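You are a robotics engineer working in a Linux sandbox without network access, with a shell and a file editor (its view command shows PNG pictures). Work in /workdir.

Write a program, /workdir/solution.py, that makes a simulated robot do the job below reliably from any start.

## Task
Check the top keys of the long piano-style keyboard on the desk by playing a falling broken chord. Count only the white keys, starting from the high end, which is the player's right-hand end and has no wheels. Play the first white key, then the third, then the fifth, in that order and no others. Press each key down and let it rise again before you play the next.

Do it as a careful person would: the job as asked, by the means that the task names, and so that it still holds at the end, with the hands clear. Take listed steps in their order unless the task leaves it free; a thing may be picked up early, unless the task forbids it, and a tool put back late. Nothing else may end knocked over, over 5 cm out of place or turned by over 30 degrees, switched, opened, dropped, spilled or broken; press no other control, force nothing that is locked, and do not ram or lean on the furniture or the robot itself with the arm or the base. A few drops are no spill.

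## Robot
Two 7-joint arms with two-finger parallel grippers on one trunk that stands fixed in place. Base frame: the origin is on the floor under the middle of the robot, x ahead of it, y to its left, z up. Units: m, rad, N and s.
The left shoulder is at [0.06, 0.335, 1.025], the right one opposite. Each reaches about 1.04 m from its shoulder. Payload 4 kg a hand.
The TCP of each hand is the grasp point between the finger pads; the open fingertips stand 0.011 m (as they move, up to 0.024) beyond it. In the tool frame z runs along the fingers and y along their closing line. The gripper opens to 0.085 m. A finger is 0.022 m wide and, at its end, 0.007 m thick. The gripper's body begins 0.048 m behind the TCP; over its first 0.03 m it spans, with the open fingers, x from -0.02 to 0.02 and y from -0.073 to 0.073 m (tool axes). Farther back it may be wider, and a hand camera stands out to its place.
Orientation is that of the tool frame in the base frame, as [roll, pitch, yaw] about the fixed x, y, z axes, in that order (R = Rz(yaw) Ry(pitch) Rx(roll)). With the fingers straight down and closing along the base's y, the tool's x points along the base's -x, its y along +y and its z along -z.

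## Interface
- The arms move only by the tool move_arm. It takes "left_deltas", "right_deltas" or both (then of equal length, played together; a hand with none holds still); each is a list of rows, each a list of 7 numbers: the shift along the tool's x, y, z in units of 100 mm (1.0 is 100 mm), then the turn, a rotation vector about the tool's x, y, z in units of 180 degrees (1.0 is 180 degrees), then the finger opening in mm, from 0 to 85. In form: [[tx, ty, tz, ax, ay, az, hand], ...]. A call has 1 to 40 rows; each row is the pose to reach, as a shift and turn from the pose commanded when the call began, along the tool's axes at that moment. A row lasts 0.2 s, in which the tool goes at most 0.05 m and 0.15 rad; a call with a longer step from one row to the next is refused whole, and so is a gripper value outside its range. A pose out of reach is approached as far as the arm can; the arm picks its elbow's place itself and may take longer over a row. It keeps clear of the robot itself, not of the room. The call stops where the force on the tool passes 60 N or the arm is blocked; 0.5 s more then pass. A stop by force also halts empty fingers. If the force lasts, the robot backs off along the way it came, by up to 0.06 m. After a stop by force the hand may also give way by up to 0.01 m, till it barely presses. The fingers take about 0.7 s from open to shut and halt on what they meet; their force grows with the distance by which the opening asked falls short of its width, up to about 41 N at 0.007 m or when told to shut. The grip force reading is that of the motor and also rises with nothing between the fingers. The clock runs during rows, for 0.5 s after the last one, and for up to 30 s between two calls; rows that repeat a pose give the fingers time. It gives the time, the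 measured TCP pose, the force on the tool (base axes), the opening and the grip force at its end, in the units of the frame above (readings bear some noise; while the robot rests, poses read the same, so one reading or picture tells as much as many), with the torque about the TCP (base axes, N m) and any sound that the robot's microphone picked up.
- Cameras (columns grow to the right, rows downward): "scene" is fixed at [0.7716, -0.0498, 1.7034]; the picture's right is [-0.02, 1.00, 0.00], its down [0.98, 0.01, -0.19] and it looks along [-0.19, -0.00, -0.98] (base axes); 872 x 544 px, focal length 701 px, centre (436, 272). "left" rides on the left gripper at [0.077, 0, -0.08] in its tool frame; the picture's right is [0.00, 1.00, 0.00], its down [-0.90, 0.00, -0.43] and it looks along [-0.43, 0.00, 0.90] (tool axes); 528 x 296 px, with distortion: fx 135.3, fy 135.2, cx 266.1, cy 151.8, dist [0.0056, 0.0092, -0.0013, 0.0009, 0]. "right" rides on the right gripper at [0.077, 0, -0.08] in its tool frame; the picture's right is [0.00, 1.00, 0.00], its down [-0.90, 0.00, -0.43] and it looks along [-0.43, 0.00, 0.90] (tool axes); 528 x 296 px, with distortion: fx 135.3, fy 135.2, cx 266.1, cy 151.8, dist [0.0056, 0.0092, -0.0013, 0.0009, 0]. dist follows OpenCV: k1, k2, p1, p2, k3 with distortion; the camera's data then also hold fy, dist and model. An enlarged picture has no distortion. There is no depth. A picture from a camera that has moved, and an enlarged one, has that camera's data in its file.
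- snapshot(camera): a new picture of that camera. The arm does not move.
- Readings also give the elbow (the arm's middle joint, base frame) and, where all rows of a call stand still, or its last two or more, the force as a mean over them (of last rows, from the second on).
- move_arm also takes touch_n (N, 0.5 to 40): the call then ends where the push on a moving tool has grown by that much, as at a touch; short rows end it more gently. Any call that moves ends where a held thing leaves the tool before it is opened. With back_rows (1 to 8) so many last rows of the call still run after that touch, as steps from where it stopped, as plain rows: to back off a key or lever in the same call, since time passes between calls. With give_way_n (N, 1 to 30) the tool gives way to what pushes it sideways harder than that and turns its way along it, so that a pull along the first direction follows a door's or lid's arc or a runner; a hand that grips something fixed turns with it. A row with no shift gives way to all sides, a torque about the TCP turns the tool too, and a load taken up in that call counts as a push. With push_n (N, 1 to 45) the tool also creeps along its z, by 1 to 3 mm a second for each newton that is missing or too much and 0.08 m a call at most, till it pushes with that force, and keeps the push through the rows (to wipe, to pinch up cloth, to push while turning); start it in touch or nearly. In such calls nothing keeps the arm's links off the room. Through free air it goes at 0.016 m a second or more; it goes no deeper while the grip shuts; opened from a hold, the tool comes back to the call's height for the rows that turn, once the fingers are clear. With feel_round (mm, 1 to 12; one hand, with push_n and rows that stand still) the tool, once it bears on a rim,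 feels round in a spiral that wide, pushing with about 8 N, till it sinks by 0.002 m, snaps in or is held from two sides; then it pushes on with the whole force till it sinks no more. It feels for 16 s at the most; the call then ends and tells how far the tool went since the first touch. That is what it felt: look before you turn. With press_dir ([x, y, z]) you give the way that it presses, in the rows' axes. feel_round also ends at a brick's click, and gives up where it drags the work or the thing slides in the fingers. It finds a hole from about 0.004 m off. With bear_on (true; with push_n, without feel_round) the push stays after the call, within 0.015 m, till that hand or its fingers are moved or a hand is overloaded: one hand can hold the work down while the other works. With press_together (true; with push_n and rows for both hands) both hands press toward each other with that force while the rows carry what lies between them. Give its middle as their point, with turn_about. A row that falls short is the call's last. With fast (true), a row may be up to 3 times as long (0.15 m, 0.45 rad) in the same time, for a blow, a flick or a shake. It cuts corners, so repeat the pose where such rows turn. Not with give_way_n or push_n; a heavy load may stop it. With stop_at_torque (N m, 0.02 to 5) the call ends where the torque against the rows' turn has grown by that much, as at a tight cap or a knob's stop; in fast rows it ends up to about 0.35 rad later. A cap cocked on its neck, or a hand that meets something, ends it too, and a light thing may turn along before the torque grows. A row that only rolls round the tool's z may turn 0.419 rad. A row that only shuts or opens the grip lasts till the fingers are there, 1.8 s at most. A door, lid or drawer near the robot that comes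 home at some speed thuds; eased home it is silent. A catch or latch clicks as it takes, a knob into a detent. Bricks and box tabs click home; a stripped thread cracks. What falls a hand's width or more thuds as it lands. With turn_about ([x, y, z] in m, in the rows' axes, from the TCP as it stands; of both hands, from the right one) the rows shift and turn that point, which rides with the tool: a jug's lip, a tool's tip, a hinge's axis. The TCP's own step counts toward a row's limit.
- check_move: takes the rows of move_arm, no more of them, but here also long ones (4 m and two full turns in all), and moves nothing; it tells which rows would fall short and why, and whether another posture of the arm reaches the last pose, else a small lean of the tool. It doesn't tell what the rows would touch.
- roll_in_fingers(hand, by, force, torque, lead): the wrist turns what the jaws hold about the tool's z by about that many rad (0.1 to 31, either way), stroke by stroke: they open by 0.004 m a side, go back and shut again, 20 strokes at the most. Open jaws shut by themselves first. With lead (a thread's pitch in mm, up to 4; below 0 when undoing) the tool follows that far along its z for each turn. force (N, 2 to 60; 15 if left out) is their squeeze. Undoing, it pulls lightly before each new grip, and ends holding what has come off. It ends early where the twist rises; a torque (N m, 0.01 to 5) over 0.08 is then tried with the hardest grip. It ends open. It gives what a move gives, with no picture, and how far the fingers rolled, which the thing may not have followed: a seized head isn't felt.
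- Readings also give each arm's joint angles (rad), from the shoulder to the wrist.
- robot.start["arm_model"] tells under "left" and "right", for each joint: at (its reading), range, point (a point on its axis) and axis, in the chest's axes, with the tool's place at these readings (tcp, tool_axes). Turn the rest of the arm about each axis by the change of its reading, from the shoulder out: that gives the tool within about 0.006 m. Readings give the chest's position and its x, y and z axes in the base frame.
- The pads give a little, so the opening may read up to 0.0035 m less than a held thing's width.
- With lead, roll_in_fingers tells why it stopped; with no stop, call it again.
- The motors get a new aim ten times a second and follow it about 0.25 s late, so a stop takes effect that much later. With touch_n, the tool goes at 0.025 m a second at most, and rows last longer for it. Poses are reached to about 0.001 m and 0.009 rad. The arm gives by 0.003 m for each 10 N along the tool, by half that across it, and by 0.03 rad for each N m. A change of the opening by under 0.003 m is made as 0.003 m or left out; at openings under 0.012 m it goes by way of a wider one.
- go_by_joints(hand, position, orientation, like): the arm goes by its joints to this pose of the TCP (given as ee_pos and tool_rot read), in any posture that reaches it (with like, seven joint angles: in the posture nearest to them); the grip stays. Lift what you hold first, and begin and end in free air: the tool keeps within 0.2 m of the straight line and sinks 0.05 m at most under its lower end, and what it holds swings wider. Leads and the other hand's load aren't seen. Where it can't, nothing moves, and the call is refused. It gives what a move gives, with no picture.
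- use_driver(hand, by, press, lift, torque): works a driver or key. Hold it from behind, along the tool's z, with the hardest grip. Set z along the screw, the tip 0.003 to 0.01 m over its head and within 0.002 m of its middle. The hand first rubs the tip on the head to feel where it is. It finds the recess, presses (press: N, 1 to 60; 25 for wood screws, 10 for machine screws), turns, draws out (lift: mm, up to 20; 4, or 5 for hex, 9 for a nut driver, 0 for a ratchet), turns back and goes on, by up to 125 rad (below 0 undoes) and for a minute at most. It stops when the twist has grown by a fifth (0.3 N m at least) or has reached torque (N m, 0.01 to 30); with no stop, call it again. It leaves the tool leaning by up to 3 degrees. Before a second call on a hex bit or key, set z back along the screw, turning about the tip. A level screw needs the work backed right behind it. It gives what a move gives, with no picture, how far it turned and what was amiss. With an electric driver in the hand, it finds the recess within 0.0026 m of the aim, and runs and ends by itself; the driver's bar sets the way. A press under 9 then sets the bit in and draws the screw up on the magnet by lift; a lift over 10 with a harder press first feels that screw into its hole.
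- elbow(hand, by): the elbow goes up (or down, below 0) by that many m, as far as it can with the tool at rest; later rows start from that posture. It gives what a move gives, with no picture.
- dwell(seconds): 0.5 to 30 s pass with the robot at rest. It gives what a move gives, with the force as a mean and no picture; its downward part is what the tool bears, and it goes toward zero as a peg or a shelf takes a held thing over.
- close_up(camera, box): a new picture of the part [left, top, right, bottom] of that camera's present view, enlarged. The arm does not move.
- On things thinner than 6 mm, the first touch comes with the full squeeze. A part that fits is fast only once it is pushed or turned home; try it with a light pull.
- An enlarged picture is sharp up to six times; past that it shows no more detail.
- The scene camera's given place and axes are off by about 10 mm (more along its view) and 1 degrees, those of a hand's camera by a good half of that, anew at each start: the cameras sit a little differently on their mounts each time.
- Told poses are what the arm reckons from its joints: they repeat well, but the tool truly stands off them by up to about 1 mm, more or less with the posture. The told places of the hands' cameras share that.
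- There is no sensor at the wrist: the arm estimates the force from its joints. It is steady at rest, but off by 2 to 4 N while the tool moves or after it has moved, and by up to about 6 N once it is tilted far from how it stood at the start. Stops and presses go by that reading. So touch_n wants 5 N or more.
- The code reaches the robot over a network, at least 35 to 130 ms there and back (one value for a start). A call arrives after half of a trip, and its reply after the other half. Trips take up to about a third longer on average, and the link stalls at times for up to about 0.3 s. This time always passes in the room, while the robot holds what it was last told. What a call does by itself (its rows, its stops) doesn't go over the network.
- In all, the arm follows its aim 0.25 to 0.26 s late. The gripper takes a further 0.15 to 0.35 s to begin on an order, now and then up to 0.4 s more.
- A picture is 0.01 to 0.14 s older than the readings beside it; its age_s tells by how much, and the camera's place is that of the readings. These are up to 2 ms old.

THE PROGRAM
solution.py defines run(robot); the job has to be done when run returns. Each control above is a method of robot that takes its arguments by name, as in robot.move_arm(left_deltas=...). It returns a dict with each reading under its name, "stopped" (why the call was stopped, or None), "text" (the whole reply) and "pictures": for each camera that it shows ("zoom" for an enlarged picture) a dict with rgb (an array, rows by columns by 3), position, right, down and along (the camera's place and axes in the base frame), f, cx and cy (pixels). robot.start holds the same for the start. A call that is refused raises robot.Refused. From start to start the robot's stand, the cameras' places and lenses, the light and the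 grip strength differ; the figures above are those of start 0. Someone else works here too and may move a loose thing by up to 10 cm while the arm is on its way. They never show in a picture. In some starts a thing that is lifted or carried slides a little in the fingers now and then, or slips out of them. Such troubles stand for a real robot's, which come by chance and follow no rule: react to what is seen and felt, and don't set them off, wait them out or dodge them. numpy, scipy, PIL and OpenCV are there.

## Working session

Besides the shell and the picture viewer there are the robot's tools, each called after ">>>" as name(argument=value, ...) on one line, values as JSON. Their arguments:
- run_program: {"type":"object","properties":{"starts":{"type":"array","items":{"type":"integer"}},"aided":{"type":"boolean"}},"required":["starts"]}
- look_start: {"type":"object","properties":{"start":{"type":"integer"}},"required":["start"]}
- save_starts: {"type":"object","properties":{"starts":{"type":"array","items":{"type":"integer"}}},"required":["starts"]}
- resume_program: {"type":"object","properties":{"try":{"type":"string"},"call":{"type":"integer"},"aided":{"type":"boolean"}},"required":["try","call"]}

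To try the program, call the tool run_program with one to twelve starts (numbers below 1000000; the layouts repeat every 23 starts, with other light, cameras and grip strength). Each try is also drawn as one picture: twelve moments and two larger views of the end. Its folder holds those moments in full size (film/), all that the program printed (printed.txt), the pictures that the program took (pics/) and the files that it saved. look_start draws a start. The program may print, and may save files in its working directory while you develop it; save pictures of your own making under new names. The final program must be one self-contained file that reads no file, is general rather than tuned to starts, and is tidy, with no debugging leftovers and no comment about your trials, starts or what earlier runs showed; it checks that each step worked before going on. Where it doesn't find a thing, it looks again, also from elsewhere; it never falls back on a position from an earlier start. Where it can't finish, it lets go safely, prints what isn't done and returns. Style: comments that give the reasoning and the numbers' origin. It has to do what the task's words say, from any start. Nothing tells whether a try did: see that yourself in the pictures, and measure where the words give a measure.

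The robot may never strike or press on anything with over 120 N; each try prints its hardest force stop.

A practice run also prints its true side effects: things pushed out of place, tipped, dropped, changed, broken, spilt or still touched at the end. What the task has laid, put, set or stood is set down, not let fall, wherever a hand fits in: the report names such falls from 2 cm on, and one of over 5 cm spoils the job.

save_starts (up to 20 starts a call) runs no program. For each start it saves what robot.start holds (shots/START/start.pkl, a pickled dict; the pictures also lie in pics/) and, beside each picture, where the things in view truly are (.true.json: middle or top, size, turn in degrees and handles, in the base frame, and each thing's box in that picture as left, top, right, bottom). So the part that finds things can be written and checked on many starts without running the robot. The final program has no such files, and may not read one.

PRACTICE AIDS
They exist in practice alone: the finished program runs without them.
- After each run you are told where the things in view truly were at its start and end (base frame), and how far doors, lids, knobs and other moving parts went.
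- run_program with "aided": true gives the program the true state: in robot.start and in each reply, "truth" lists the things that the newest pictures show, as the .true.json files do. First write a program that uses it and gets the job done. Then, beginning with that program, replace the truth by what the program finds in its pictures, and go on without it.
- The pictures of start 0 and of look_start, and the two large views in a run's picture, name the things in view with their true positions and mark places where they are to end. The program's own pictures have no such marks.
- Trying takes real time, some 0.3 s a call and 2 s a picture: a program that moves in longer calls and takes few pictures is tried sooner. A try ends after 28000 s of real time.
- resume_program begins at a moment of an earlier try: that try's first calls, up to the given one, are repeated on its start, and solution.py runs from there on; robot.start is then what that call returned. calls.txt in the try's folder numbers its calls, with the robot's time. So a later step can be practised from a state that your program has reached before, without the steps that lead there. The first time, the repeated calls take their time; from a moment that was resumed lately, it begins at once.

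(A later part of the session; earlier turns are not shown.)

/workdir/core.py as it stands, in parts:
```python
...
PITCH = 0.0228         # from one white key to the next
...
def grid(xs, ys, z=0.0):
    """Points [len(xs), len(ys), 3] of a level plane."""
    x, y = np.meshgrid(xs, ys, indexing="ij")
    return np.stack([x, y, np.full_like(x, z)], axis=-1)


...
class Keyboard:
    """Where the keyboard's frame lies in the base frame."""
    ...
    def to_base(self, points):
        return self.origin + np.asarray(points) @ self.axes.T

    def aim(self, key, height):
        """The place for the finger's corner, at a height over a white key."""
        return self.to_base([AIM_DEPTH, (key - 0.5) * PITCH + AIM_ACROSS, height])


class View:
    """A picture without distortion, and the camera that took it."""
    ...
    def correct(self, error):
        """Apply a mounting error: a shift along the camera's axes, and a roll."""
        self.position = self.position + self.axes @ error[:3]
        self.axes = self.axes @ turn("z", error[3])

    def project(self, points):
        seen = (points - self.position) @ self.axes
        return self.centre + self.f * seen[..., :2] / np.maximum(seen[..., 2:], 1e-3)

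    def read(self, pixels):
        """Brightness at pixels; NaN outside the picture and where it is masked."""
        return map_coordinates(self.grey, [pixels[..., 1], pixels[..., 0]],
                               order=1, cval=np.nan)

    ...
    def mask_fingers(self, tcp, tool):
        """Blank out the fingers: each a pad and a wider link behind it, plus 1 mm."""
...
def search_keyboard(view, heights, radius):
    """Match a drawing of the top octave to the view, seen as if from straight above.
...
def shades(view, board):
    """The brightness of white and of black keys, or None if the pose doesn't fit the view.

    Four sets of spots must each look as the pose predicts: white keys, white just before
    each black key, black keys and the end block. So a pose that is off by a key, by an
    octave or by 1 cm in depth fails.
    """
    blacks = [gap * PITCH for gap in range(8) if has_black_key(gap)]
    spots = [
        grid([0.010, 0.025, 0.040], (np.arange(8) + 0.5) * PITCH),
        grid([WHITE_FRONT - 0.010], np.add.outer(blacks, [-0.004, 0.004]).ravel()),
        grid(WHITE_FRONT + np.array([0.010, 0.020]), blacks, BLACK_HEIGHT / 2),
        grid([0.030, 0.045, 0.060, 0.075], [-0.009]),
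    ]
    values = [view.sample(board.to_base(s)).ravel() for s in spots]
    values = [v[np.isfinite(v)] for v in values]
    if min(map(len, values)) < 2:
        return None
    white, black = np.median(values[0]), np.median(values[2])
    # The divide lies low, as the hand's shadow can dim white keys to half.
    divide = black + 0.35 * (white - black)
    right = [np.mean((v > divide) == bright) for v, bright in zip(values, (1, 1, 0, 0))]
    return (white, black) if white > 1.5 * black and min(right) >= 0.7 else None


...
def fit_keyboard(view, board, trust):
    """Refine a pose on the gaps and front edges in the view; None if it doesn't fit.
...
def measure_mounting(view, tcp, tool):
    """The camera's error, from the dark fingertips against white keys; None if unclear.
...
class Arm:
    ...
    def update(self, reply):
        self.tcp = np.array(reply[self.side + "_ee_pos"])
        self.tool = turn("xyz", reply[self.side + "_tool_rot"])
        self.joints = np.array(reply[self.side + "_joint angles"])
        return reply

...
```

```bash
cd /workdir && cat > t_scene.py <<'EOF'
import pickle,json,time,sys,numpy as np,core
for s in map(int,sys.argv[1:]):
    d=pickle.load(open(f'shots/{s}/start.pkl','rb'))
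    t=json.load(open(f'shots/{s}/pics/000_scene.true.json'))
    cs=[x for x in t['things'] if x['name'].startswith('C6')]
    c=cs[0]['handles'][0] if cs else [0,0,0]
    v=core.View(d['pictures']['scene']); t0=time.time()
    b=core.search_keyboard(v,(0.65,0.95),0.6)
    ok=core.shades(v,b)
    print(s,c,((b.to_base([0.023,0.0115,0])-c)*1000).round(),round(np.degrees(b.yaw)),None if ok is None else np.round(ok), 'row', v.project(b.origin).round(), v.position.round(2))
EOF
(python3 t_scene.py $(seq 100 119) > /tmp/s1.txt & python3 t_scene.py $(seq 5000 5019) > /tmp/s2.txt; wait); cat /tmp/s1.txt /tmp/s2.txt
```

```text
100 [0.835, -0.095, 0.797] [ 18.   3. -18.] 0 [159.  23.] row [317. 431.] [0.86 0.1  1.66]
101 [0.835, -0.145, 0.797] [  8. -20. -11.] 0 [151.  24.] row [285. 311.] [0.67 0.05 1.69]
102 [0.835, -0.045, 0.797] [-15. -11. -29.] 0 [167.  31.] row [335. 372.] [0.75 0.16 1.69]
103 [0.835, -0.095, 0.797] [14.  2. -7.] 0 [113.  17.] row [296. 433.] [0.96 0.08 1.62]
104 [0.835, -0.145, 0.797] [1. 0. 7.] 0 [133.  23.] row [330. 433.] [ 0.82 -0.01  1.7 ]
105 [0.835, -0.045, 0.797] [ 26. -12. -18.] 0 [132.  24.] row [432. 455.] [ 0.72 -0.04  1.68]
106 [0.835, -0.095, 0.797] [-9.  9.  9.] 0 [136.  21.] row [318. 397.] [0.74 0.02 1.64]
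107 [0.835, -0.145, 0.797] [ 0. -4.  6.] 0 [164.  31.] row [428. 401.] [ 0.75 -0.11  1.72]
108 [0.835, -0.045, 0.797] [17. -7. -1.] 0 [138.  21.] row [430. 445.] [ 0.88 -0.06  1.68]
109 [0.835, -0.095, 0.797] [37. 26. 16.] 0 [137.  20.] row [503. 461.] [ 0.91 -0.17  1.66]
110 [0.835, -0.095, 0.797] [ 11. -14. -11.] 0 [126.  19.] row [480. 485.] [ 0.74 -0.09  1.72]
111 [0.835, -0.095, 0.797] [-3. 20. -0.] 0 [145.  19.] row [356. 398.] [0.87 0.11 1.65]
112 [0.835, -0.095, 0.797] [-14.  10.  -0.] 0 [138.  21.] row [458. 425.] [ 0.91 -0.13  1.65]
113 [0.835, -0.095, 0.797] [ -0.  10. -18.] 0 [161.  26.] row [378. 425.] [ 0.76 -0.01  1.68]
114 [0.835, -0.095, 0.797] [-24.   4. -35.] 0 [150.  31.] row [352. 405.] [0.74 0.01 1.68]
115 [0.835, -0.145, 0.797] [11. 15.  9.] 0 [172.  26.] row [294. 424.] [0.95 0.05 1.62]
116 [0.835, -0.045, 0.797] [ -5.  -2. -24.] 0 [138.  18.] row [485. 444.] [ 0.89 -0.17  1.64]
117 [0.835, -0.095, 0.797] [  6.  17. -23.] 0 [146.  22.] row [382. 393.] [1.1  0.   1.99]
118 [0.835, -0.145, 0.797] [ 1. -1. -7.] 0 [132.  29.] row [504. 479.] [ 0.77 -0.29  1.62]
119 [0.835, -0.045, 0.797] [17. 25. -0.] 0 [124.  13.] row [397. 433.] [0.91 0.05 1.65]
5000 [0.835, -0.145, 0.797] [  3.   2. -23.] 0 [126.  21.] row [457. 462.] [ 0.86 -0.24  1.61]
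5001 [0.835, -0.045, 0.797] [-10.  -3. -24.] 0 [126.  18.] row [380. 423.] [ 0.94 -0.    1.63]
5002 [0.835, -0.095, 0.797] [ 10. -19.  -1.] 0 [141.  20.] row [441. 437.] [ 0.86 -0.14  1.66]
5003 [0.835, -0.145, 0.797] [-20.  -6. -29.] 0 [126.  16.] row [412. 431.] [ 0.84 -0.13  1.7 ]
5004 [0.835, -0.045, 0.797] [-1. -5. -1.] 0 [155.  31.] row [485. 477.] [ 0.8  -0.16  1.69]
5005 [0.835, -0.095, 0.797] [10.  5. -1.] 0 [168.  26.] row [323. 354.] [0.72 0.2  1.66]
5006 [0.835, -0.145, 0.797] [-9.  5. 16.] 0 [154.  23.] row [529. 440.] [ 0.71 -0.21  1.67]
5007 [0.835, -0.045, 0.797] [ -7.   6. -18.] 0 [121.  22.] row [562. 425.] [ 0.66 -0.25  1.67]
5008 [0.835, -0.095, 0.797] [ 12. -11. -35.] 0 [158.  24.] row [357. 369.] [ 0.75 -0.01  1.68]
5009 [0.835, -0.095, 0.797] [-13.  -3.  -7.] 0 [142.  21.] row [411. 412.] [ 0.94 -0.09  1.61]
5010 [0.835, -0.095, 0.797] [-0.  5. -7.] 0 [143.  21.] row [341. 423.] [0.93 0.   1.62]
5011 [0.835, -0.095, 0.797] [ 12.  16. -23.] 0 [147.  26.] row [327. 435.] [0.96 0.04 1.63]
5012 [0.835, -0.095, 0.797] [14.  4. 16.] 0 [124.  19.] row [565. 434.] [ 0.69 -0.16  1.68]
5013 [0.835, -0.095, 0.797] [15. -1. -1.] 0 [177.  29.] row [333. 442.] [0.79 0.03 1.69]
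5014 [0.835, -0.145, 0.797] [  7. -15.   6.] 0 [137.  23.] row [388. 421.] [ 0.76 -0.07  1.74]
5015 [0.835, -0.045, 0.797] [-15.   4.  -0.] 0 [157.  29.] row [489. 440.] [ 0.76 -0.13  1.65]
5016 [0.835, -0.095, 0.797] [-0. 12. -0.] 0 [164.  32.] row [334. 420.] [0.91 0.05 1.65]
5017 [0.835, -0.145, 0.797] [ 14. -18. -24.] 0 [146.  16.] row [320. 365.] [0.86 0.14 1.64]
5018 [0.835, -0.045, 0.797] [  3.  24. -18.] 0 [168.  30.] row [409. 433.] [ 0.84 -0.    1.68]
5019 [0.835, -0.095, 0.797] [16.  2. -1.] 0 [157.  20.] row [412. 444.] [ 0.92 -0.08  1.67]
```

>>> run_program(starts=[109,114,117,118,105,5006], aided=true)

```text
start 109: the program ran to its end; ended at 60 s after 34 calls; force stops 0; side effects: none; picture: runs/016_start109/film.png
truly, at the start (base frame, m): C6 piano key middle [0.882, -0.095, 0.791], turned to -0.0 degrees (shut 0.0, open 3.0); A5 piano key middle [0.87, -0.049, 0.791], turned to -0.0 degrees (shut 0.0, open 3.0); F5 piano key middle [0.877, -0.002, 0.791], turned to -0.0 degrees (shut 0.0, open 3.0); Right typing key middle [0.68, 0.181, 0.775], slid to -0.0 (shut 0.0, open 0.004); Down typing key middle [0.681, 0.201, 0.775], slid to -0.0 (shut 0.0, open 0.004); Left typing key middle [0.681, 0.221, 0.775], slid to -0.0 (shut 0.0, open 0.004); RCtrl typing key middle [0.682, 0.241, 0.775], slid to -0.0 (shut 0.0, open 0.004); PgDn typing key middle [0.701, 0.18, 0.776], slid to -0.0 (shut 0.0, open 0.004); Up typing key middle [0.701, 0.2, 0.776], slid to -0.0 (shut 0.0, open 0.004); Menu typing key middle [0.682, 0.261, 0.775], slid to -0.0 (shut 0.0, open 0.004); RShift typing key middle [0.702, 0.228, 0.776], slid to -0.0 (shut 0.0, open 0.004); AltGr typing key middle [0.683, 0.281, 0.775], slid to -0.0 (shut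 0.0, open 0.004); PgUp typing key middle [0.721, 0.18, 0.777], slid to -0.0 (shut 0.0, open 0.004); slash typing key middle [0.703, 0.255, 0.776], slid to -0.0 (shut 0.0, open 0.004); computer mouse middle [0.67, 0.055, 0.766], turned -82.0 degrees; Enter typing key middle [0.722, 0.212, 0.777], slid to -0.0 (shut 0.0, open 0.004)
truly, at the end (base frame, m): C6 piano key middle [0.882, -0.095, 0.791], turned to -0.0 degrees (shut 0.0, open 3.0); A5 piano key middle [0.87, -0.049, 0.791], turned to -0.0 degrees (shut 0.0, open 3.0); F5 piano key middle [0.877, -0.002, 0.791], turned to -0.0 degrees (shut 0.0, open 3.0); Space typing key middle [0.685, 0.353, 0.775], slid to -0.0 (shut 0.0, open 0.004); shortcut pad solo button middle [0.688, -0.208, 0.806], slid to -0.0 (shut 0.0, open 0.002); AltGr typing key middle [0.683, 0.281, 0.775], slid to -0.0 (shut 0.0, open 0.004); Menu typing key middle [0.682, 0.261, 0.775], slid to -0.0 (shut 0.0, open 0.004); RCtrl typing key middle [0.682, 0.241, 0.775], slid to -0.0 (shut 0.0, open 0.004); N typing key middle [0.705, 0.335, 0.776], slid to -0.0 (shut 0.0, open 0.004); M typing key middle [0.704, 0.315, 0.776], slid to -0.0 (shut 0.0, open 0.004); B typing key middle [0.705, 0.355, 0.776], slid to -0.0 (shut 0.0, open 0.004); comma typing key middle [0.704, 0.295, 0.776], slid to -0.0 (shut 0.0, open 0.004); Alt typing key middle [0.687, 0.428, 0.775], slid to -0.0 (shut 0.0, open 0.004); V typing key middle [0.706, 0.375, 0.776], slid to -0.0 (shut 0.0, open 0.004); dot typing key middle [0.703, 0.275, 0.776], slid to -0.0 (shut 0.0, open 0.004); Left typing key middle [0.681, 0.221, 0.775], slid to -0.0 (shut 0.0, open 0.004)
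truly, parts that move: C6 piano key turns from 0 (shut) to 3 (open) degrees: -0 at the start, -0 to 3.2 on the way, -0 at the end; A5 piano key turns from 0 (shut) to 3 (open) degrees: -0 at the start, -0 to 3.2 on the way, -0 at the end; F5 piano key turns from 0 (shut) to 3 (open) degrees: -0 at the start, -0 to 3.2 on the way, -0 at the end; Right typing key slides from 0 (shut) to 4 (open) mm: -0 at the start, -0 to -0 on the way, -0 at the end; Down typing key slides from 0 (shut) to 4 (open) mm: -0 at the start, -0 to -0 on the way, -0 at the end; Left typing key slides from 0 (shut) to 4 (open) mm: -0 at the start, -0 to -0 on the way, -0 at the end; RCtrl typing key slides from 0 (shut) to 4 (open) mm: -0 at the start, -0 to -0 on the way, -0 at the end; PgDn typing key slides from 0 (shut) to 4 (open) mm: -0 at the start, -0 to -0 on the way, -0 at the end
S 36.5 25.5 16.3 y0.0|S 6.4 1.1 1.5 y0.0|F 5.8 2.7 6.1 y-0.1|M [3 7 4 0]|F 1.9 -0.3 0.7 y-0.1|F 1.9 -0.1 0.7 y-0.1|
 l click  {'C6': 3.2} F 2.3 -0.1 0.8 y-0.3|
 l click  {'A5': 3.2} F 2.1 -0.0 0.9 y-0.3|
 l click  {'F5': 3.2} F 2.4 -0.1 0.7 y-0.3|Done: played white keys [1, 3, 5] from the high end, and each rose again.

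start 114: the program ran to its end; ended at 59 s after 34 calls; force stops 0; side effects: none; picture: runs/016_start114/film.png
truly, at the start (base frame, m): C6 piano key middle [0.882, -0.095, 0.791], turned to -0.0 degrees (shut 0.0, open 3.0); A5 piano key middle [0.87, -0.049, 0.791], turned to -0.0 degrees (shut 0.0, open 3.0); F5 piano key middle [0.877, -0.002, 0.791], turned to -0.0 degrees (shut 0.0, open 3.0); Right typing key middle [0.68, 0.181, 0.775], slid to -0.0 (shut 0.0, open 0.004); Down typing key middle [0.681, 0.201, 0.775], slid to -0.0 (shut 0.0, open 0.004); Left typing key middle [0.681, 0.221, 0.775], slid to -0.0 (shut 0.0, open 0.004); PgDn typing key middle [0.701, 0.18, 0.776], slid to -0.0 (shut 0.0, open 0.004); RCtrl typing key middle [0.682, 0.241, 0.775], slid to -0.0 (shut 0.0, open 0.004); Up typing key middle [0.701, 0.2, 0.776], slid to -0.0 (shut 0.0, open 0.004); computer mouse middle [0.67, 0.055, 0.766], turned -82.0 degrees; RShift typing key middle [0.702, 0.228, 0.776], slid to -0.0 (shut 0.0, open 0.004); Menu typing key middle [0.682, 0.261, 0.775], slid to -0.0 (shut 0.0, open 0.004); PgUp typing key middle [0.721, 0.18, 0.777], slid to -0.0 (shut 0.0, open 0.004); Enter typing key middle [0.722, 0.212, 0.777], slid to -0.0 (shut 0.0, open 0.004); AltGr typing key middle [0.683, 0.281, 0.775], slid to -0.0 (shut 0.0, open 0.004); slash typing key middle [0.703, 0.255, 0.776], slid to -0.0 (shut 0.0, open 0.004)
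truly, at the end (base frame, m): C6 piano key middle [0.882, -0.095, 0.791], turned to -0.0 degrees (shut 0.0, open 3.0); A5 piano key middle [0.87, -0.049, 0.791], turned to -0.0 degrees (shut 0.0, open 3.0); F5 piano key middle [0.877, -0.002, 0.791], turned to -0.0 degrees (shut 0.0, open 3.0); Space typing key middle [0.685, 0.353, 0.775], slid to -0.0 (shut 0.0, open 0.004); shortcut pad solo button middle [0.688, -0.208, 0.806], slid to -0.0 (shut 0.0, open 0.002); AltGr typing key middle [0.683, 0.281, 0.775], slid to -0.0 (shut 0.0, open 0.004); Menu typing key middle [0.682, 0.261, 0.775], slid to -0.0 (shut 0.0, open 0.004); RCtrl typing key middle [0.682, 0.241, 0.775], slid to -0.0 (shut 0.0, open 0.004); N typing key middle [0.705, 0.335, 0.776], slid to -0.0 (shut 0.0, open 0.004); M typing key middle [0.704, 0.315, 0.776], slid to -0.0 (shut 0.0, open 0.004); B typing key middle [0.705, 0.355, 0.776], slid to -0.0 (shut 0.0, open 0.004); comma typing key middle [0.704, 0.295, 0.776], slid to -0.0 (shut 0.0, open 0.004); Alt typing key middle [0.687, 0.428, 0.775], slid to -0.0 (shut 0.0, open 0.004); V typing key middle [0.706, 0.375, 0.776], slid to -0.0 (shut 0.0, open 0.004); dot typing key middle [0.703, 0.275, 0.776], slid to -0.0 (shut 0.0, open 0.004); Left typing key middle [0.681, 0.221, 0.775], slid to -0.0 (shut 0.0, open 0.004)
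truly, parts that move: C6 piano key turns from 0 (shut) to 3 (open) degrees: -0 at the start, -0 to 3.2 on the way, -0 at the end; A5 piano key turns from 0 (shut) to 3 (open) degrees: -0 at the start, -0 to 3.2 on the way, -0 at the end; F5 piano key turns from 0 (shut) to 3 (open) degrees: -0 at the start, -0 to 3.2 on the way, -0 at the end; Right typing key slides from 0 (shut) to 4 (open) mm: -0 at the start, -0 to -0 on the way, -0 at the end; Down typing key slides from 0 (shut) to 4 (open) mm: -0 at the start, -0 to -0 on the way, -0 at the end; Left typing key slides from 0 (shut) to 4 (open) mm: -0 at the start, -0 to -0 on the way, -0 at the end; PgDn typing key slides from 0 (shut) to 4 (open) mm: -0 at the start, -0 to -0 on the way, -0 at the end; RCtrl typing key slides from 0 (shut) to 4 (open) mm: -0 at the start, -0 to -0 on the way, -0 at the end
S -24.3 3.8 -35.3 y0.0|S -1.0 -5.9 -4.5 y0.0|F -1.8 -4.9 -3.0 y-0.1|M [-5 -2 -4 -1]|F 2.9 0.4 0.3 y-0.1|F 2.8 0.6 0.2 y-0.0|
 l click  {'C6': 3.2} F 2.7 0.8 0.7 y-0.0|
 l click  {'A5': 3.2} F 2.8 0.6 0.5 y-0.2|
 l click  {'F5': 3.2} F 2.9 0.7 0.5 y-0.2|Done: played white keys [1, 3, 5] from the high end, and each rose again.

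start 117: the program ran to its end; ended at 60 s after 34 calls; force stops 0; side effects: none; picture: runs/016_start117/film.png
truly, at the start (base frame, m): C6 piano key middle [0.882, -0.095, 0.791], turned to -0.0 degrees (shut 0.0, open 3.0); A5 piano key middle [0.87, -0.049, 0.791], turned to -0.0 degrees (shut 0.0, open 3.0); F5 piano key middle [0.877, -0.002, 0.791], turned to -0.0 degrees (shut 0.0, open 3.0); shortcut pad solo button middle [0.688, -0.208, 0.806], slid to -0.0 (shut 0.0, open 0.002); Left typing key middle [0.681, 0.221, 0.775], slid to -0.0 (shut 0.0, open 0.004); RCtrl typing key middle [0.682, 0.241, 0.775], slid to -0.0 (shut 0.0, open 0.004); Down typing key middle [0.681, 0.201, 0.775], slid to -0.0 (shut 0.0, open 0.004); Menu typing key middle [0.682, 0.261, 0.775], slid to -0.0 (shut 0.0, open 0.004); Right typing key middle [0.68, 0.181, 0.775], slid to -0.0 (shut 0.0, open 0.004); AltGr typing key middle [0.683, 0.281, 0.775], slid to -0.0 (shut 0.0, open 0.004); shortcut pad mute button middle [0.708, -0.192, 0.806], slid to -0.0 (shut 0.0, open 0.002); shortcut pad mono button middle [0.688, -0.208, 0.786], slid to -0.0 (shut 0.0, open 0.002); RShift typing key middle [0.702, 0.228, 0.776], slid to -0.0 (shut 0.0, open 0.004); Up typing key middle [0.701, 0.2, 0.776], slid to -0.0 (shut 0.0, open 0.004); slash typing key middle [0.703, 0.255, 0.776], slid to -0.0 (shut 0.0, open 0.004); PgDn typing key middle [0.701, 0.18, 0.776], slid to -0.0 (shut 0.0, open 0.004)
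truly, at the end (base frame, m): C6 piano key middle [0.882, -0.095, 0.791], turned to -0.0 degrees (shut 0.0, open 3.0); A5 piano key middle [0.87, -0.049, 0.791], turned to -0.0 degrees (shut 0.0, open 3.0); F5 piano key middle [0.877, -0.002, 0.791], turned to -0.0 degrees (shut 0.0, open 3.0); Space typing key middle [0.685, 0.353, 0.775], slid to -0.0 (shut 0.0, open 0.004); shortcut pad solo button middle [0.688, -0.208, 0.806], slid to -0.0 (shut 0.0, open 0.002); AltGr typing key middle [0.683, 0.281, 0.775], slid to -0.0 (shut 0.0, open 0.004); Menu typing key middle [0.682, 0.261, 0.775], slid to -0.0 (shut 0.0, open 0.004); RCtrl typing key middle [0.682, 0.241, 0.775], slid to -0.0 (shut 0.0, open 0.004); N typing key middle [0.705, 0.335, 0.776], slid to -0.0 (shut 0.0, open 0.004); M typing key middle [0.704, 0.315, 0.776], slid to -0.0 (shut 0.0, open 0.004); B typing key middle [0.705, 0.355, 0.776], slid to -0.0 (shut 0.0, open 0.004); comma typing key middle [0.704, 0.295, 0.776], slid to -0.0 (shut 0.0, open 0.004); Alt typing key middle [0.687, 0.428, 0.775], slid to -0.0 (shut 0.0, open 0.004); V typing key middle [0.706, 0.375, 0.776], slid to -0.0 (shut 0.0, open 0.004); dot typing key middle [0.703, 0.275, 0.776], slid to -0.0 (shut 0.0, open 0.004); Left typing key middle [0.681, 0.221, 0.775], slid to -0.0 (shut 0.0, open 0.004)
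truly, parts that move: C6 piano key turns from 0 (shut) to 3 (open) degrees: -0 at the start, -0 to 3.2 on the way, -0 at the end; A5 piano key turns from 0 (shut) to 3 (open) degrees: -0 at the start, -0 to 3.2 on the way, -0 at the end; F5 piano key turns from 0 (shut) to 3 (open) degrees: -0 at the start, -0 to 3.2 on the way, -0 at the end; shortcut pad solo button slides from 0 (shut) to 2 (open) mm: -0 at the start, -0 to -0 on the way, -0 at the end; Left typing key slides from 0 (shut) to 4 (open) mm: -0 at the start, -0 to -0 on the way, -0 at the end; RCtrl typing key slides from 0 (shut) to 4 (open) mm: -0 at the start, -0 to -0 on the way, -0 at the end; Down typing key slides from 0 (shut) to 4 (open) mm: -0 at the start, -0 to -0 on the way, -0 at the end; Menu typing key slides from 0 (shut) to 4 (open) mm: -0 at the start, -0 to -0 on the way, -0 at the end
S 6.3 17.0 -22.5 y0.0|S 0.3 -3.6 -4.5 y0.0|F 0.3 -3.0 -2.8 y-0.3|M [-2  1 -2 -1]|F 1.5 0.0 -1.1 y-0.2|F 1.5 0.1 -1.1 y-0.1|
 l click  {'C6': 3.2} F 1.7 0.1 -1.1 y-0.3|
 l click  {'A5': 3.2} F 1.4 0.1 -0.9 y-0.3|
 l click  {'F5': 3.2} F 1.6 -0.1 -0.8 y-0.3|Done: played white keys [1, 3, 5] from the high end, and each rose again.

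start 118: the program ran to its end; ended at 61 s after 34 calls; force stops 0; side effects: none; picture: runs/016_start118/film.png
truly, at the start (base frame, m): C6 piano key middle [0.882, -0.145, 0.791], turned to -0.0 degrees (shut 0.0, open 3.0); A5 piano key middle [0.87, -0.099, 0.791], turned to -0.0 degrees (shut 0.0, open 3.0); F5 piano key middle [0.877, -0.052, 0.791], turned to -0.0 degrees (shut 0.0, open 3.0); shortcut pad solo button middle [0.688, -0.258, 0.806], slid to -0.0 (shut 0.0, open 0.002); Down typing key middle [0.681, 0.151, 0.775], slid to -0.0 (shut 0.0, open 0.004); Left typing key middle [0.681, 0.171, 0.775], slid to -0.0 (shut 0.0, open 0.004); Right typing key middle [0.68, 0.131, 0.775], slid to -0.0 (shut 0.0, open 0.004); RCtrl typing key middle [0.682, 0.191, 0.775], slid to -0.0 (shut 0.0, open 0.004); shortcut pad mono button middle [0.688, -0.258, 0.786], slid to -0.0 (shut 0.0, open 0.002); Menu typing key middle [0.682, 0.211, 0.775], slid to -0.0 (shut 0.0, open 0.004); shortcut pad mute button middle [0.708, -0.242, 0.806], slid to -0.0 (shut 0.0, open 0.002); AltGr typing key middle [0.683, 0.231, 0.775], slid to -0.0 (shut 0.0, open 0.004); Up typing key middle [0.701, 0.151, 0.776], slid to -0.0 (shut 0.0, open 0.004); PgDn typing key middle [0.701, 0.131, 0.776], slid to -0.0 (shut 0.0, open 0.004); RShift typing key middle [0.702, 0.178, 0.776], slid to -0.0 (shut 0.0, open 0.004); slash typing key middle [0.703, 0.206, 0.776], slid to -0.0 (shut 0.0, open 0.004)
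truly, at the end (base frame, m): C6 piano key middle [0.882, -0.145, 0.791], turned to -0.0 degrees (shut 0.0, open 3.0); A5 piano key middle [0.87, -0.099, 0.791], turned to -0.0 degrees (shut 0.0, open 3.0); F5 piano key middle [0.877, -0.052, 0.791], turned to -0.0 degrees (shut 0.0, open 3.0); shortcut pad solo button middle [0.688, -0.258, 0.806], slid to -0.0 (shut 0.0, open 0.002); Space typing key middle [0.685, 0.304, 0.775], slid to -0.0 (shut 0.0, open 0.004); Alt typing key middle [0.687, 0.379, 0.775], slid to -0.0 (shut 0.0, open 0.004); shortcut pad mono button middle [0.688, -0.258, 0.786], slid to -0.0 (shut 0.0, open 0.002); shortcut pad mute button middle [0.708, -0.242, 0.806], slid to -0.0 (shut 0.0, open 0.002); Fn typing key middle [0.687, 0.404, 0.775], slid to -0.0 (shut 0.0, open 0.004); V typing key middle [0.706, 0.326, 0.776], slid to -0.0 (shut 0.0, open 0.004); C typing key middle [0.706, 0.346, 0.776], slid to -0.0 (shut 0.0, open 0.004); B typing key middle [0.705, 0.306, 0.776], slid to -0.0 (shut 0.0, open 0.004); X typing key middle [0.707, 0.366, 0.776], slid to -0.0 (shut 0.0, open 0.004); Ctrl typing key middle [0.688, 0.429, 0.775], slid to -0.0 (shut 0.0, open 0.004); AltGr typing key middle [0.683, 0.231, 0.775], slid to -0.0 (shut 0.0, open 0.004); N typing key middle [0.705, 0.286, 0.776], slid to -0.0 (shut 0.0, open 0.004)
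truly, parts that move: C6 piano key turns from 0 (shut) to 3 (open) degrees: -0 at the start, -0 to 3.2 on the way, -0 at the end; A5 piano key turns from 0 (shut) to 3 (open) degrees: -0 at the start, -0 to 3.2 on the way, -0 at the end; F5 piano key turns from 0 (shut) to 3 (open) degrees: -0 at the start, -0 to 3.2 on the way, -0 at the end; shortcut pad solo button slides from 0 (shut) to 2 (open) mm: -0 at the start, -0 to -0 on the way, -0 at the end; Down typing key slides from 0 (shut) to 4 (open) mm: -0 at the start, -0 to -0 on the way, -0 at the end; Left typing key slides from 0 (shut) to 4 (open) mm: -0 at the start, -0 to -0 on the way, -0 at the end; Right typing key slides from 0 (shut) to 4 (open) mm: -0 at the start, -0 to -0 on the way, -0 at the end; RCtrl typing key slides from 0 (shut) to 4 (open) mm: -0 at the start, -0 to -0 on the way, -0 at the end
S 0.7 -1.5 -7.1 y0.0|S 4.1 6.8 -2.5 y0.0|F 3.0 6.9 2.6 y0.2|M [5 2 1 4]|F 3.1 1.0 0.2 y0.1|F 3.2 1.4 0.3 y-0.1|
 r click  {'C6': 3.2} F 3.1 1.3 1.0 y-0.2|
 r click  {'A5': 3.2} F 2.8 1.0 0.5 y-0.0|
 r click  {'F5': 3.2} F 2.6 0.9 -0.3 y-0.1|Done: played white keys [1, 3, 5] from the high end, and each rose again.

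start 105: the program ran to its end; ended at 59 s after 34 calls; force stops 0; side effects: none; picture: runs/016_start105/film.png
truly, at the start (base frame, m): C6 piano key middle [0.882, -0.045, 0.791], turned to -0.0 degrees (shut 0.0, open 3.0); A5 piano key middle [0.87, 0.001, 0.791], turned to -0.0 degrees (shut 0.0, open 3.0); F5 piano key middle [0.877, 0.048, 0.791], turned to -0.0 degrees (shut 0.0, open 3.0); shortcut pad solo button middle [0.688, -0.158, 0.806], slid to -0.0 (shut 0.0, open 0.002); shortcut pad mono button middle [0.688, -0.158, 0.786], slid to -0.0 (shut 0.0, open 0.002); shortcut pad mute button middle [0.708, -0.142, 0.806], slid to -0.0 (shut 0.0, open 0.002); shortcut pad next button middle [0.688, -0.158, 0.766], slid to -0.0 (shut 0.0, open 0.002); shortcut pad new button middle [0.708, -0.142, 0.786], slid to -0.0 (shut 0.0, open 0.002); shortcut pad mark button middle [0.729, -0.126, 0.806], slid to -0.0 (shut 0.0, open 0.002); shortcut pad back button middle [0.708, -0.142, 0.766], slid to -0.0 (shut 0.0, open 0.002); shortcut pad middle [0.735, -0.155, 0.789], turned -142.0 degrees; Down typing key middle [0.681, 0.251, 0.775], slid to -0.0 (shut 0.0, open 0.004); shortcut pad bounce button middle [0.729, -0.126, 0.786], slid to -0.0 (shut 0.0, open 0.002); Right typing key middle [0.68, 0.231, 0.775], slid to -0.0 (shut 0.0, open 0.004); Left typing key middle [0.681, 0.271, 0.775], slid to -0.0 (shut 0.0, open 0.004); RCtrl typing key middle [0.682, 0.291, 0.775], slid to -0.0 (shut 0.0, open 0.004)
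truly, at the end (base frame, m): C6 piano key middle [0.882, -0.045, 0.791], turned to -0.0 degrees (shut 0.0, open 3.0); A5 piano key middle [0.87, 0.001, 0.791], turned to -0.0 degrees (shut 0.0, open 3.0); F5 piano key middle [0.877, 0.048, 0.791], turned to -0.0 degrees (shut 0.0, open 3.0); AltGr typing key middle [0.683, 0.331, 0.775], slid to -0.0 (shut 0.0, open 0.004); Menu typing key middle [0.682, 0.311, 0.775], slid to -0.0 (shut 0.0, open 0.004); RCtrl typing key middle [0.682, 0.291, 0.775], slid to -0.0 (shut 0.0, open 0.004); Left typing key middle [0.681, 0.271, 0.775], slid to -0.0 (shut 0.0, open 0.004); Space typing key middle [0.685, 0.404, 0.775], slid to -0.0 (shut 0.0, open 0.004); Down typing key middle [0.681, 0.251, 0.775], slid to -0.0 (shut 0.0, open 0.004); dot typing key middle [0.703, 0.326, 0.776], slid to -0.0 (shut 0.0, open 0.004); comma typing key middle [0.704, 0.346, 0.776], slid to -0.0 (shut 0.0, open 0.004); slash typing key middle [0.703, 0.306, 0.776], slid to -0.0 (shut 0.0, open 0.004); M typing key middle [0.704, 0.366, 0.776], slid to -0.0 (shut 0.0, open 0.004); Right typing key middle [0.68, 0.231, 0.775], slid to -0.0 (shut 0.0, open 0.004); RShift typing key middle [0.702, 0.278, 0.776], slid to -0.0 (shut 0.0, open 0.004); N typing key middle [0.705, 0.386, 0.776], slid to -0.0 (shut 0.0, open 0.004)
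truly, parts that move: C6 piano key turns from 0 (shut) to 3 (open) degrees: -0 at the start, -0 to 3.2 on the way, -0 at the end; A5 piano key turns from 0 (shut) to 3 (open) degrees: -0 at the start, -0 to 3.2 on the way, -0 at the end; F5 piano key turns from 0 (shut) to 3 (open) degrees: -0 at the start, -0 to 3.2 on the way, -0 at the end; shortcut pad solo button slides from 0 (shut) to 2 (open) mm: -0 at the start, -0 to -0 on the way, -0 at the end; shortcut pad mono button slides from 0 (shut) to 2 (open) mm: -0 at the start, -0 to -0 on the way, -0 at the end; shortcut pad mute button slides from 0 (shut) to 2 (open) mm: -0 at the start, -0 to -0 on the way, -0 at the end; shortcut pad next button slides from 0 (shut) to 2 (open) mm: -0 at the start, -0 to -0 on the way, -0 at the end; shortcut pad new button slides from 0 (shut) to 2 (open) mm: -0 at the start, -0 to -0 on the way, -0 at the end
S 26.1 -12.0 -17.9 y0.0|S 7.3 2.1 -4.3 y0.0|F 4.7 2.0 -3.3 y-1.0|M [  3   5  -4 -18]|F 1.3 0.3 0.1 y-0.4|F 1.2 -0.0 -0.1 y-0.1|
 l click  {'C6': 3.2} F 1.7 0.3 -0.6 y-0.1|
 l click  {'A5': 3.2} F 2.0 -0.0 -0.4 y-0.1|
 l click  {'F5': 3.2} F 2.1 0.3 -0.0 y-0.0|Done: played white keys [1, 3, 5] from the high end, and each rose again.

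start 5006: the program ran to its end; ended at 60 s after 34 calls; force stops 0; side effects: none; picture: runs/016_start5006/film.png
truly, at the start (base frame, m): C6 piano key middle [0.882, -0.145, 0.791], turned to -0.0 degrees (shut 0.0, open 3.0); A5 piano key middle [0.87, -0.099, 0.791], turned to -0.0 degrees (shut 0.0, open 3.0); F5 piano key middle [0.877, -0.052, 0.791], turned to -0.0 degrees (shut 0.0, open 3.0); Right typing key middle [0.68, 0.131, 0.775], slid to -0.0 (shut 0.0, open 0.004); Down typing key middle [0.681, 0.151, 0.775], slid to -0.0 (shut 0.0, open 0.004); Left typing key middle [0.681, 0.171, 0.775], slid to -0.0 (shut 0.0, open 0.004); RCtrl typing key middle [0.682, 0.191, 0.775], slid to -0.0 (shut 0.0, open 0.004); computer mouse middle [0.67, 0.005, 0.766], turned -82.0 degrees; PgDn typing key middle [0.701, 0.13, 0.776], slid to -0.0 (shut 0.0, open 0.004); Up typing key middle [0.701, 0.15, 0.776], slid to -0.0 (shut 0.0, open 0.004); Menu typing key middle [0.682, 0.211, 0.775], slid to -0.0 (shut 0.0, open 0.004); RShift typing key middle [0.702, 0.178, 0.776], slid to -0.0 (shut 0.0, open 0.004); AltGr typing key middle [0.683, 0.231, 0.775], slid to -0.0 (shut 0.0, open 0.004); PgUp typing key middle [0.721, 0.13, 0.777], slid to -0.0 (shut 0.0, open 0.004); slash typing key middle [0.703, 0.205, 0.776], slid to -0.0 (shut 0.0, open 0.004); Enter typing key middle [0.722, 0.162, 0.777], slid to -0.0 (shut 0.0, open 0.004)
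truly, at the end (base frame, m): C6 piano key middle [0.882, -0.145, 0.791], turned to -0.0 degrees (shut 0.0, open 3.0); A5 piano key middle [0.87, -0.099, 0.791], turned to -0.0 degrees (shut 0.0, open 3.0); F5 piano key middle [0.877, -0.052, 0.791], turned to -0.0 degrees (shut 0.0, open 3.0); shortcut pad solo button middle [0.688, -0.258, 0.806], slid to -0.0 (shut 0.0, open 0.002); Space typing key middle [0.685, 0.303, 0.775], slid to -0.0 (shut 0.0, open 0.004); Alt typing key middle [0.687, 0.378, 0.775], slid to -0.0 (shut 0.0, open 0.004); shortcut pad mono button middle [0.688, -0.258, 0.786], slid to -0.0 (shut 0.0, open 0.002); shortcut pad mute button middle [0.708, -0.242, 0.806], slid to -0.0 (shut 0.0, open 0.002); Fn typing key middle [0.687, 0.403, 0.775], slid to -0.0 (shut 0.0, open 0.004); V typing key middle [0.706, 0.325, 0.776], slid to -0.0 (shut 0.0, open 0.004); C typing key middle [0.706, 0.345, 0.776], slid to -0.0 (shut 0.0, open 0.004); B typing key middle [0.705, 0.305, 0.776], slid to -0.0 (shut 0.0, open 0.004); X typing key middle [0.707, 0.365, 0.776], slid to -0.0 (shut 0.0, open 0.004); Ctrl typing key middle [0.688, 0.428, 0.775], slid to -0.0 (shut 0.0, open 0.004); AltGr typing key middle [0.683, 0.231, 0.775], slid to -0.0 (shut 0.0, open 0.004); N typing key middle [0.705, 0.285, 0.776], slid to -0.0 (shut 0.0, open 0.004)
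truly, parts that move: C6 piano key turns from 0 (shut) to 3 (open) degrees: -0 at the start, -0 to 3.2 on the way, -0 at the end; A5 piano key turns from 0 (shut) to 3 (open) degrees: -0 at the start, -0 to 3.2 on the way, -0 at the end; F5 piano key turns from 0 (shut) to 3 (open) degrees: -0 at the start, -0 to 3.2 on the way, -0 at the end; Right typing key slides from 0 (shut) to 4 (open) mm: -0 at the start, -0 to -0 on the way, -0 at the end; Down typing key slides from 0 (shut) to 4 (open) mm: -0 at the start, -0 to -0 on the way, -0 at the end; Left typing key slides from 0 (shut) to 4 (open) mm: -0 at the start, -0 to -0 on the way, -0 at the end; RCtrl typing key slides from 0 (shut) to 4 (open) mm: -0 at the start, -0 to -0 on the way, -0 at the end; PgDn typing key slides from 0 (shut) to 4 (open) mm: -0 at the start, -0 to -0 on the way, -0 at the end
S -9.1 5.1 16.0 y0.0|S 0.5 4.7 -4.8 y0.0|F -0.2 5.7 0.4 y0.2|M [4 0 0 7]|F 1.7 1.1 0.2 y-0.2|F 1.8 1.4 0.4 y-0.4|
 r click  {'C6': 3.2} F 2.1 1.1 0.6 y-0.4|
 r click  {'A5': 3.2} F 2.0 1.3 0.3 y-0.2|
 r click  {'F5': 3.2} F 1.8 1.0 0.0 y-0.2|Done: played white keys [1, 3, 5] from the high end, and each rose again.
```

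```bash
cd /workdir && cat > t_shift.py <<'EOF'
import pickle, sys, numpy as np
from core import *
np.set_printoptions(suppress=True, precision=1, linewidth=160)
class R: pass
rng = np.random.default_rng(0)
for d in sys.argv[1:]:
    start, LOG = pickle.load(open(d + '/log.pkl', 'rb'))
    r = R(); r.start = start
    T = {t['name'][:2]: np.array(t['handles'][0]) for t in start['truth'] if 'piano' in t['name']}
    true = Keyboard(T['C6'] - [0.021, PITCH / 2, 0], 0.0)
    idx = [i for i, (n, k, o) in enumerate(LOG) if n == 'close_up']
    arm = Arm(r, LOG[idx[0]][1]['camera'])
    def get(i):
        arm.update(LOG[i - 1][2]); v = View(LOG[i][2]['pictures']['zoom'])
        v.position = arm.tcp + arm.tool @ arm.camera_place; v.axes = arm.tool @ arm.camera_axes
        return v
    err = measure_mounting(get(idx[1]), arm.tcp, arm.tool)
    for key, i in zip((1, 3, 5), idx[2:5]):
        v = get(i); v.correct(err); v.mask_fingers(arm.tcp, arm.tool)
        ref = fit_keyboard(v, true, 0.001)
        ok = rej = 0; bad = []
        for _ in range(500):
            sc = rng.choice([0.01, 0.03, 0.1])
            dx, dy = rng.uniform(-sc, sc, 2); dyaw = rng.uniform(-1, 1) * sc * 2
            b = fit_keyboard(v, Keyboard(ref.origin + [dx, dy, 0], ref.yaw + dyaw), 0.001)
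            if b is None: rej += 1; continue
            e = (b.aim(key, 0) - ref.aim(key, 0)) * 1000
            if abs(e[1]) < 1.5 and abs(e[0]) < 10 and abs(e[2]) < 3: ok += 1
            else: bad.append((np.array([dx, dy]) * 1000, round(np.degrees(dyaw), 1), e))
        print(d, key, 'ok', ok, 'rejected', rej, 'bad', len(bad), *bad[:2])
EOF
python3 t_shift.py runs/013_start3 runs/013_start5 runs/016_start105 runs/016_start118 | sed 's/array//g; s/np.float64//g'
```

```text
runs/013_start3 1 ok 53 rejected 447 bad 0
runs/013_start3 3 ok 78 rejected 422 bad 0
runs/013_start3 5 ok 103 rejected 397 bad 0
runs/013_start5 1 ok 86 rejected 412 bad 2 (([-11.8,   0.1]), (-3.2), ([-11.7,   0.5,  -0.4])) (([-12.4,   0.3]), (-2.7), ([-12.3,   0.3,  -0.4]))
runs/013_start5 3 ok 62 rejected 436 bad 2 (([-13.8,  -2.4]), (1.2), ([-13.9,  -0. ,  -0. ])) (([  6.8, -24.5]), (2.6), ([ -0.2, -23. ,  -0.4]))
runs/013_start5 5 ok 90 rejected 410 bad 0
runs/016_start105 1 ok 78 rejected 422 bad 0
runs/016_start105 3 ok 73 rejected 426 bad 1 (([  9.1, -23.4]), (1.6), ([  8. , -22.8,  -0. ]))
runs/016_start105 5 ok 85 rejected 415 bad 0
runs/016_start118 1 ok 63 rejected 437 bad 0
runs/016_start118 3 ok 93 rejected 406 bad 1 (([ -0.5, -23.4]), (1.4), ([ -0.2, -22.9,  -0.3]))
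runs/016_start118 5 ok 86 rejected 414 bad 0
```

```bash
cd /workdir && python3 - <<'EOF'
s = open('core.py').read()
def rep(a, b):
    global s
    assert s.count(a) == 1, (s.count(a), a)
    s = s.replace(a, b)
rep('''    Four sets of spots must each look as the pose predicts: white keys, white just before
    each black key, black keys and the end block. So a pose that is off by a key, by an
    octave or by 1 cm in depth fails.
''', '''    Five sets of spots must each look as the pose predicts: white keys, white just before
    each black key, black keys, the highest key and the end block beside it. So a pose that
    is off by a key, by an octave or by much over 1 cm in depth fails.
''')
rep('''        grid([0.030, 0.045, 0.060, 0.075], [-0.009]),
''', '''        grid([0.030, 0.045, 0.060, 0.075], [PITCH / 2]),
        grid([0.030, 0.045, 0.060, 0.075], [-0.009]),
''')
rep('zip(values, (1, 1, 0, 0))', 'zip(values, (1, 1, 0, 1, 0))')
open('core.py', 'w').write(s)
EOF
(python3 t_shift.py runs/013_start3 runs/013_start5 runs/016_start105 runs/016_start118 runs/016_start109 runs/016_start5006 | sed 's/array//g; s/np.float64//g' > /tmp/s0.txt & python3 t_scene.py $(seq 0 22) $(seq 100 119) $(seq 5000 5019) > /tmp/s2.txt; wait); cat /tmp/s0.txt; wc -l /tmp/s2.txt; grep None /tmp/s2.txt
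```

```text
runs/013_start3 1 ok 53 rejected 447 bad 0
runs/013_start3 3 ok 78 rejected 422 bad 0
runs/013_start3 5 ok 103 rejected 397 bad 0
runs/013_start5 1 ok 86 rejected 412 bad 2 (([-11.8,   0.1]), (-3.2), ([-11.7,   0.5,  -0.4])) (([-12.4,   0.3]), (-2.7), ([-12.3,   0.3,  -0.4]))
runs/013_start5 3 ok 62 rejected 437 bad 1 (([-13.8,  -2.4]), (1.2), ([-13.9,  -0. ,  -0. ]))
runs/013_start5 5 ok 89 rejected 411 bad 0
runs/016_start105 1 ok 78 rejected 422 bad 0
runs/016_start105 3 ok 73 rejected 427 bad 0
runs/016_start105 5 ok 85 rejected 415 bad 0
runs/016_start118 1 ok 61 rejected 439 bad 0
runs/016_start118 3 ok 93 rejected 407 bad 0
runs/016_start118 5 ok 86 rejected 414 bad 0
runs/016_start109 1 ok 67 rejected 433 bad 0
runs/016_start109 3 ok 77 rejected 421 bad 2 (([-10.5,  -4.9]), (-0.2), ([-10.3,   0.1,   0.1])) (([-10. ,   5.1]), (0.2), ([-10.,   0.,   0.]))
runs/016_start109 5 ok 106 rejected 394 bad 0
runs/016_start5006 1 ok 47 rejected 453 bad 0
runs/016_start5006 3 ok 71 rejected 426 bad 3 (([-19.4,   3.4]), (-7.3), ([-19.3,   0.4,  -0. ])) (([-19.5,   3.9]), (-3.3), ([-19.4,   0.3,   0.1]))
runs/016_start5006 5 ok 98 rejected 402 bad 0
63 /tmp/s2.txt
```

```bash
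cd /workdir && cat > fault_tail.py <<'EOF'

_state = {'scene': 0, 'risen': 0, 'used': None}
_fr, _hr, _sv, _lt = find_roughly, has_risen, survey, Arm.least_tilt
class Blind:
    def snapshot(s, camera):
        p = dict(LOG_START['pictures']['scene']); p['rgb'] = p['rgb'] * 0
        return {'pictures': {'scene': p}}
def find_roughly(robot, arms):
    global LOG_START
    LOG_START = robot.start
    _state['scene'] += 1
    return _fr(Blind() if _state['scene'] == 1 else robot, arms)
def has_risen(v, b, k):
    _state['risen'] += 1
    return _state['risen'] > 1 and _hr(v, b, k)
def survey(arm, rough, tilt):
    _state['used'] = _state['used'] or arm.side
    print('\nARM', arm.side, round(np.degrees(tilt)), end=' ')
    return _sv(arm, rough, tilt)
def lt(self, board):
    return None if _state['scene'] == 2 and self.side == _state['used'] else _lt(self, board)
Arm.least_tilt = lt
EOF
cat core.py debug_tail.py fault_tail.py > solution.py
```

```text
(no output)
```

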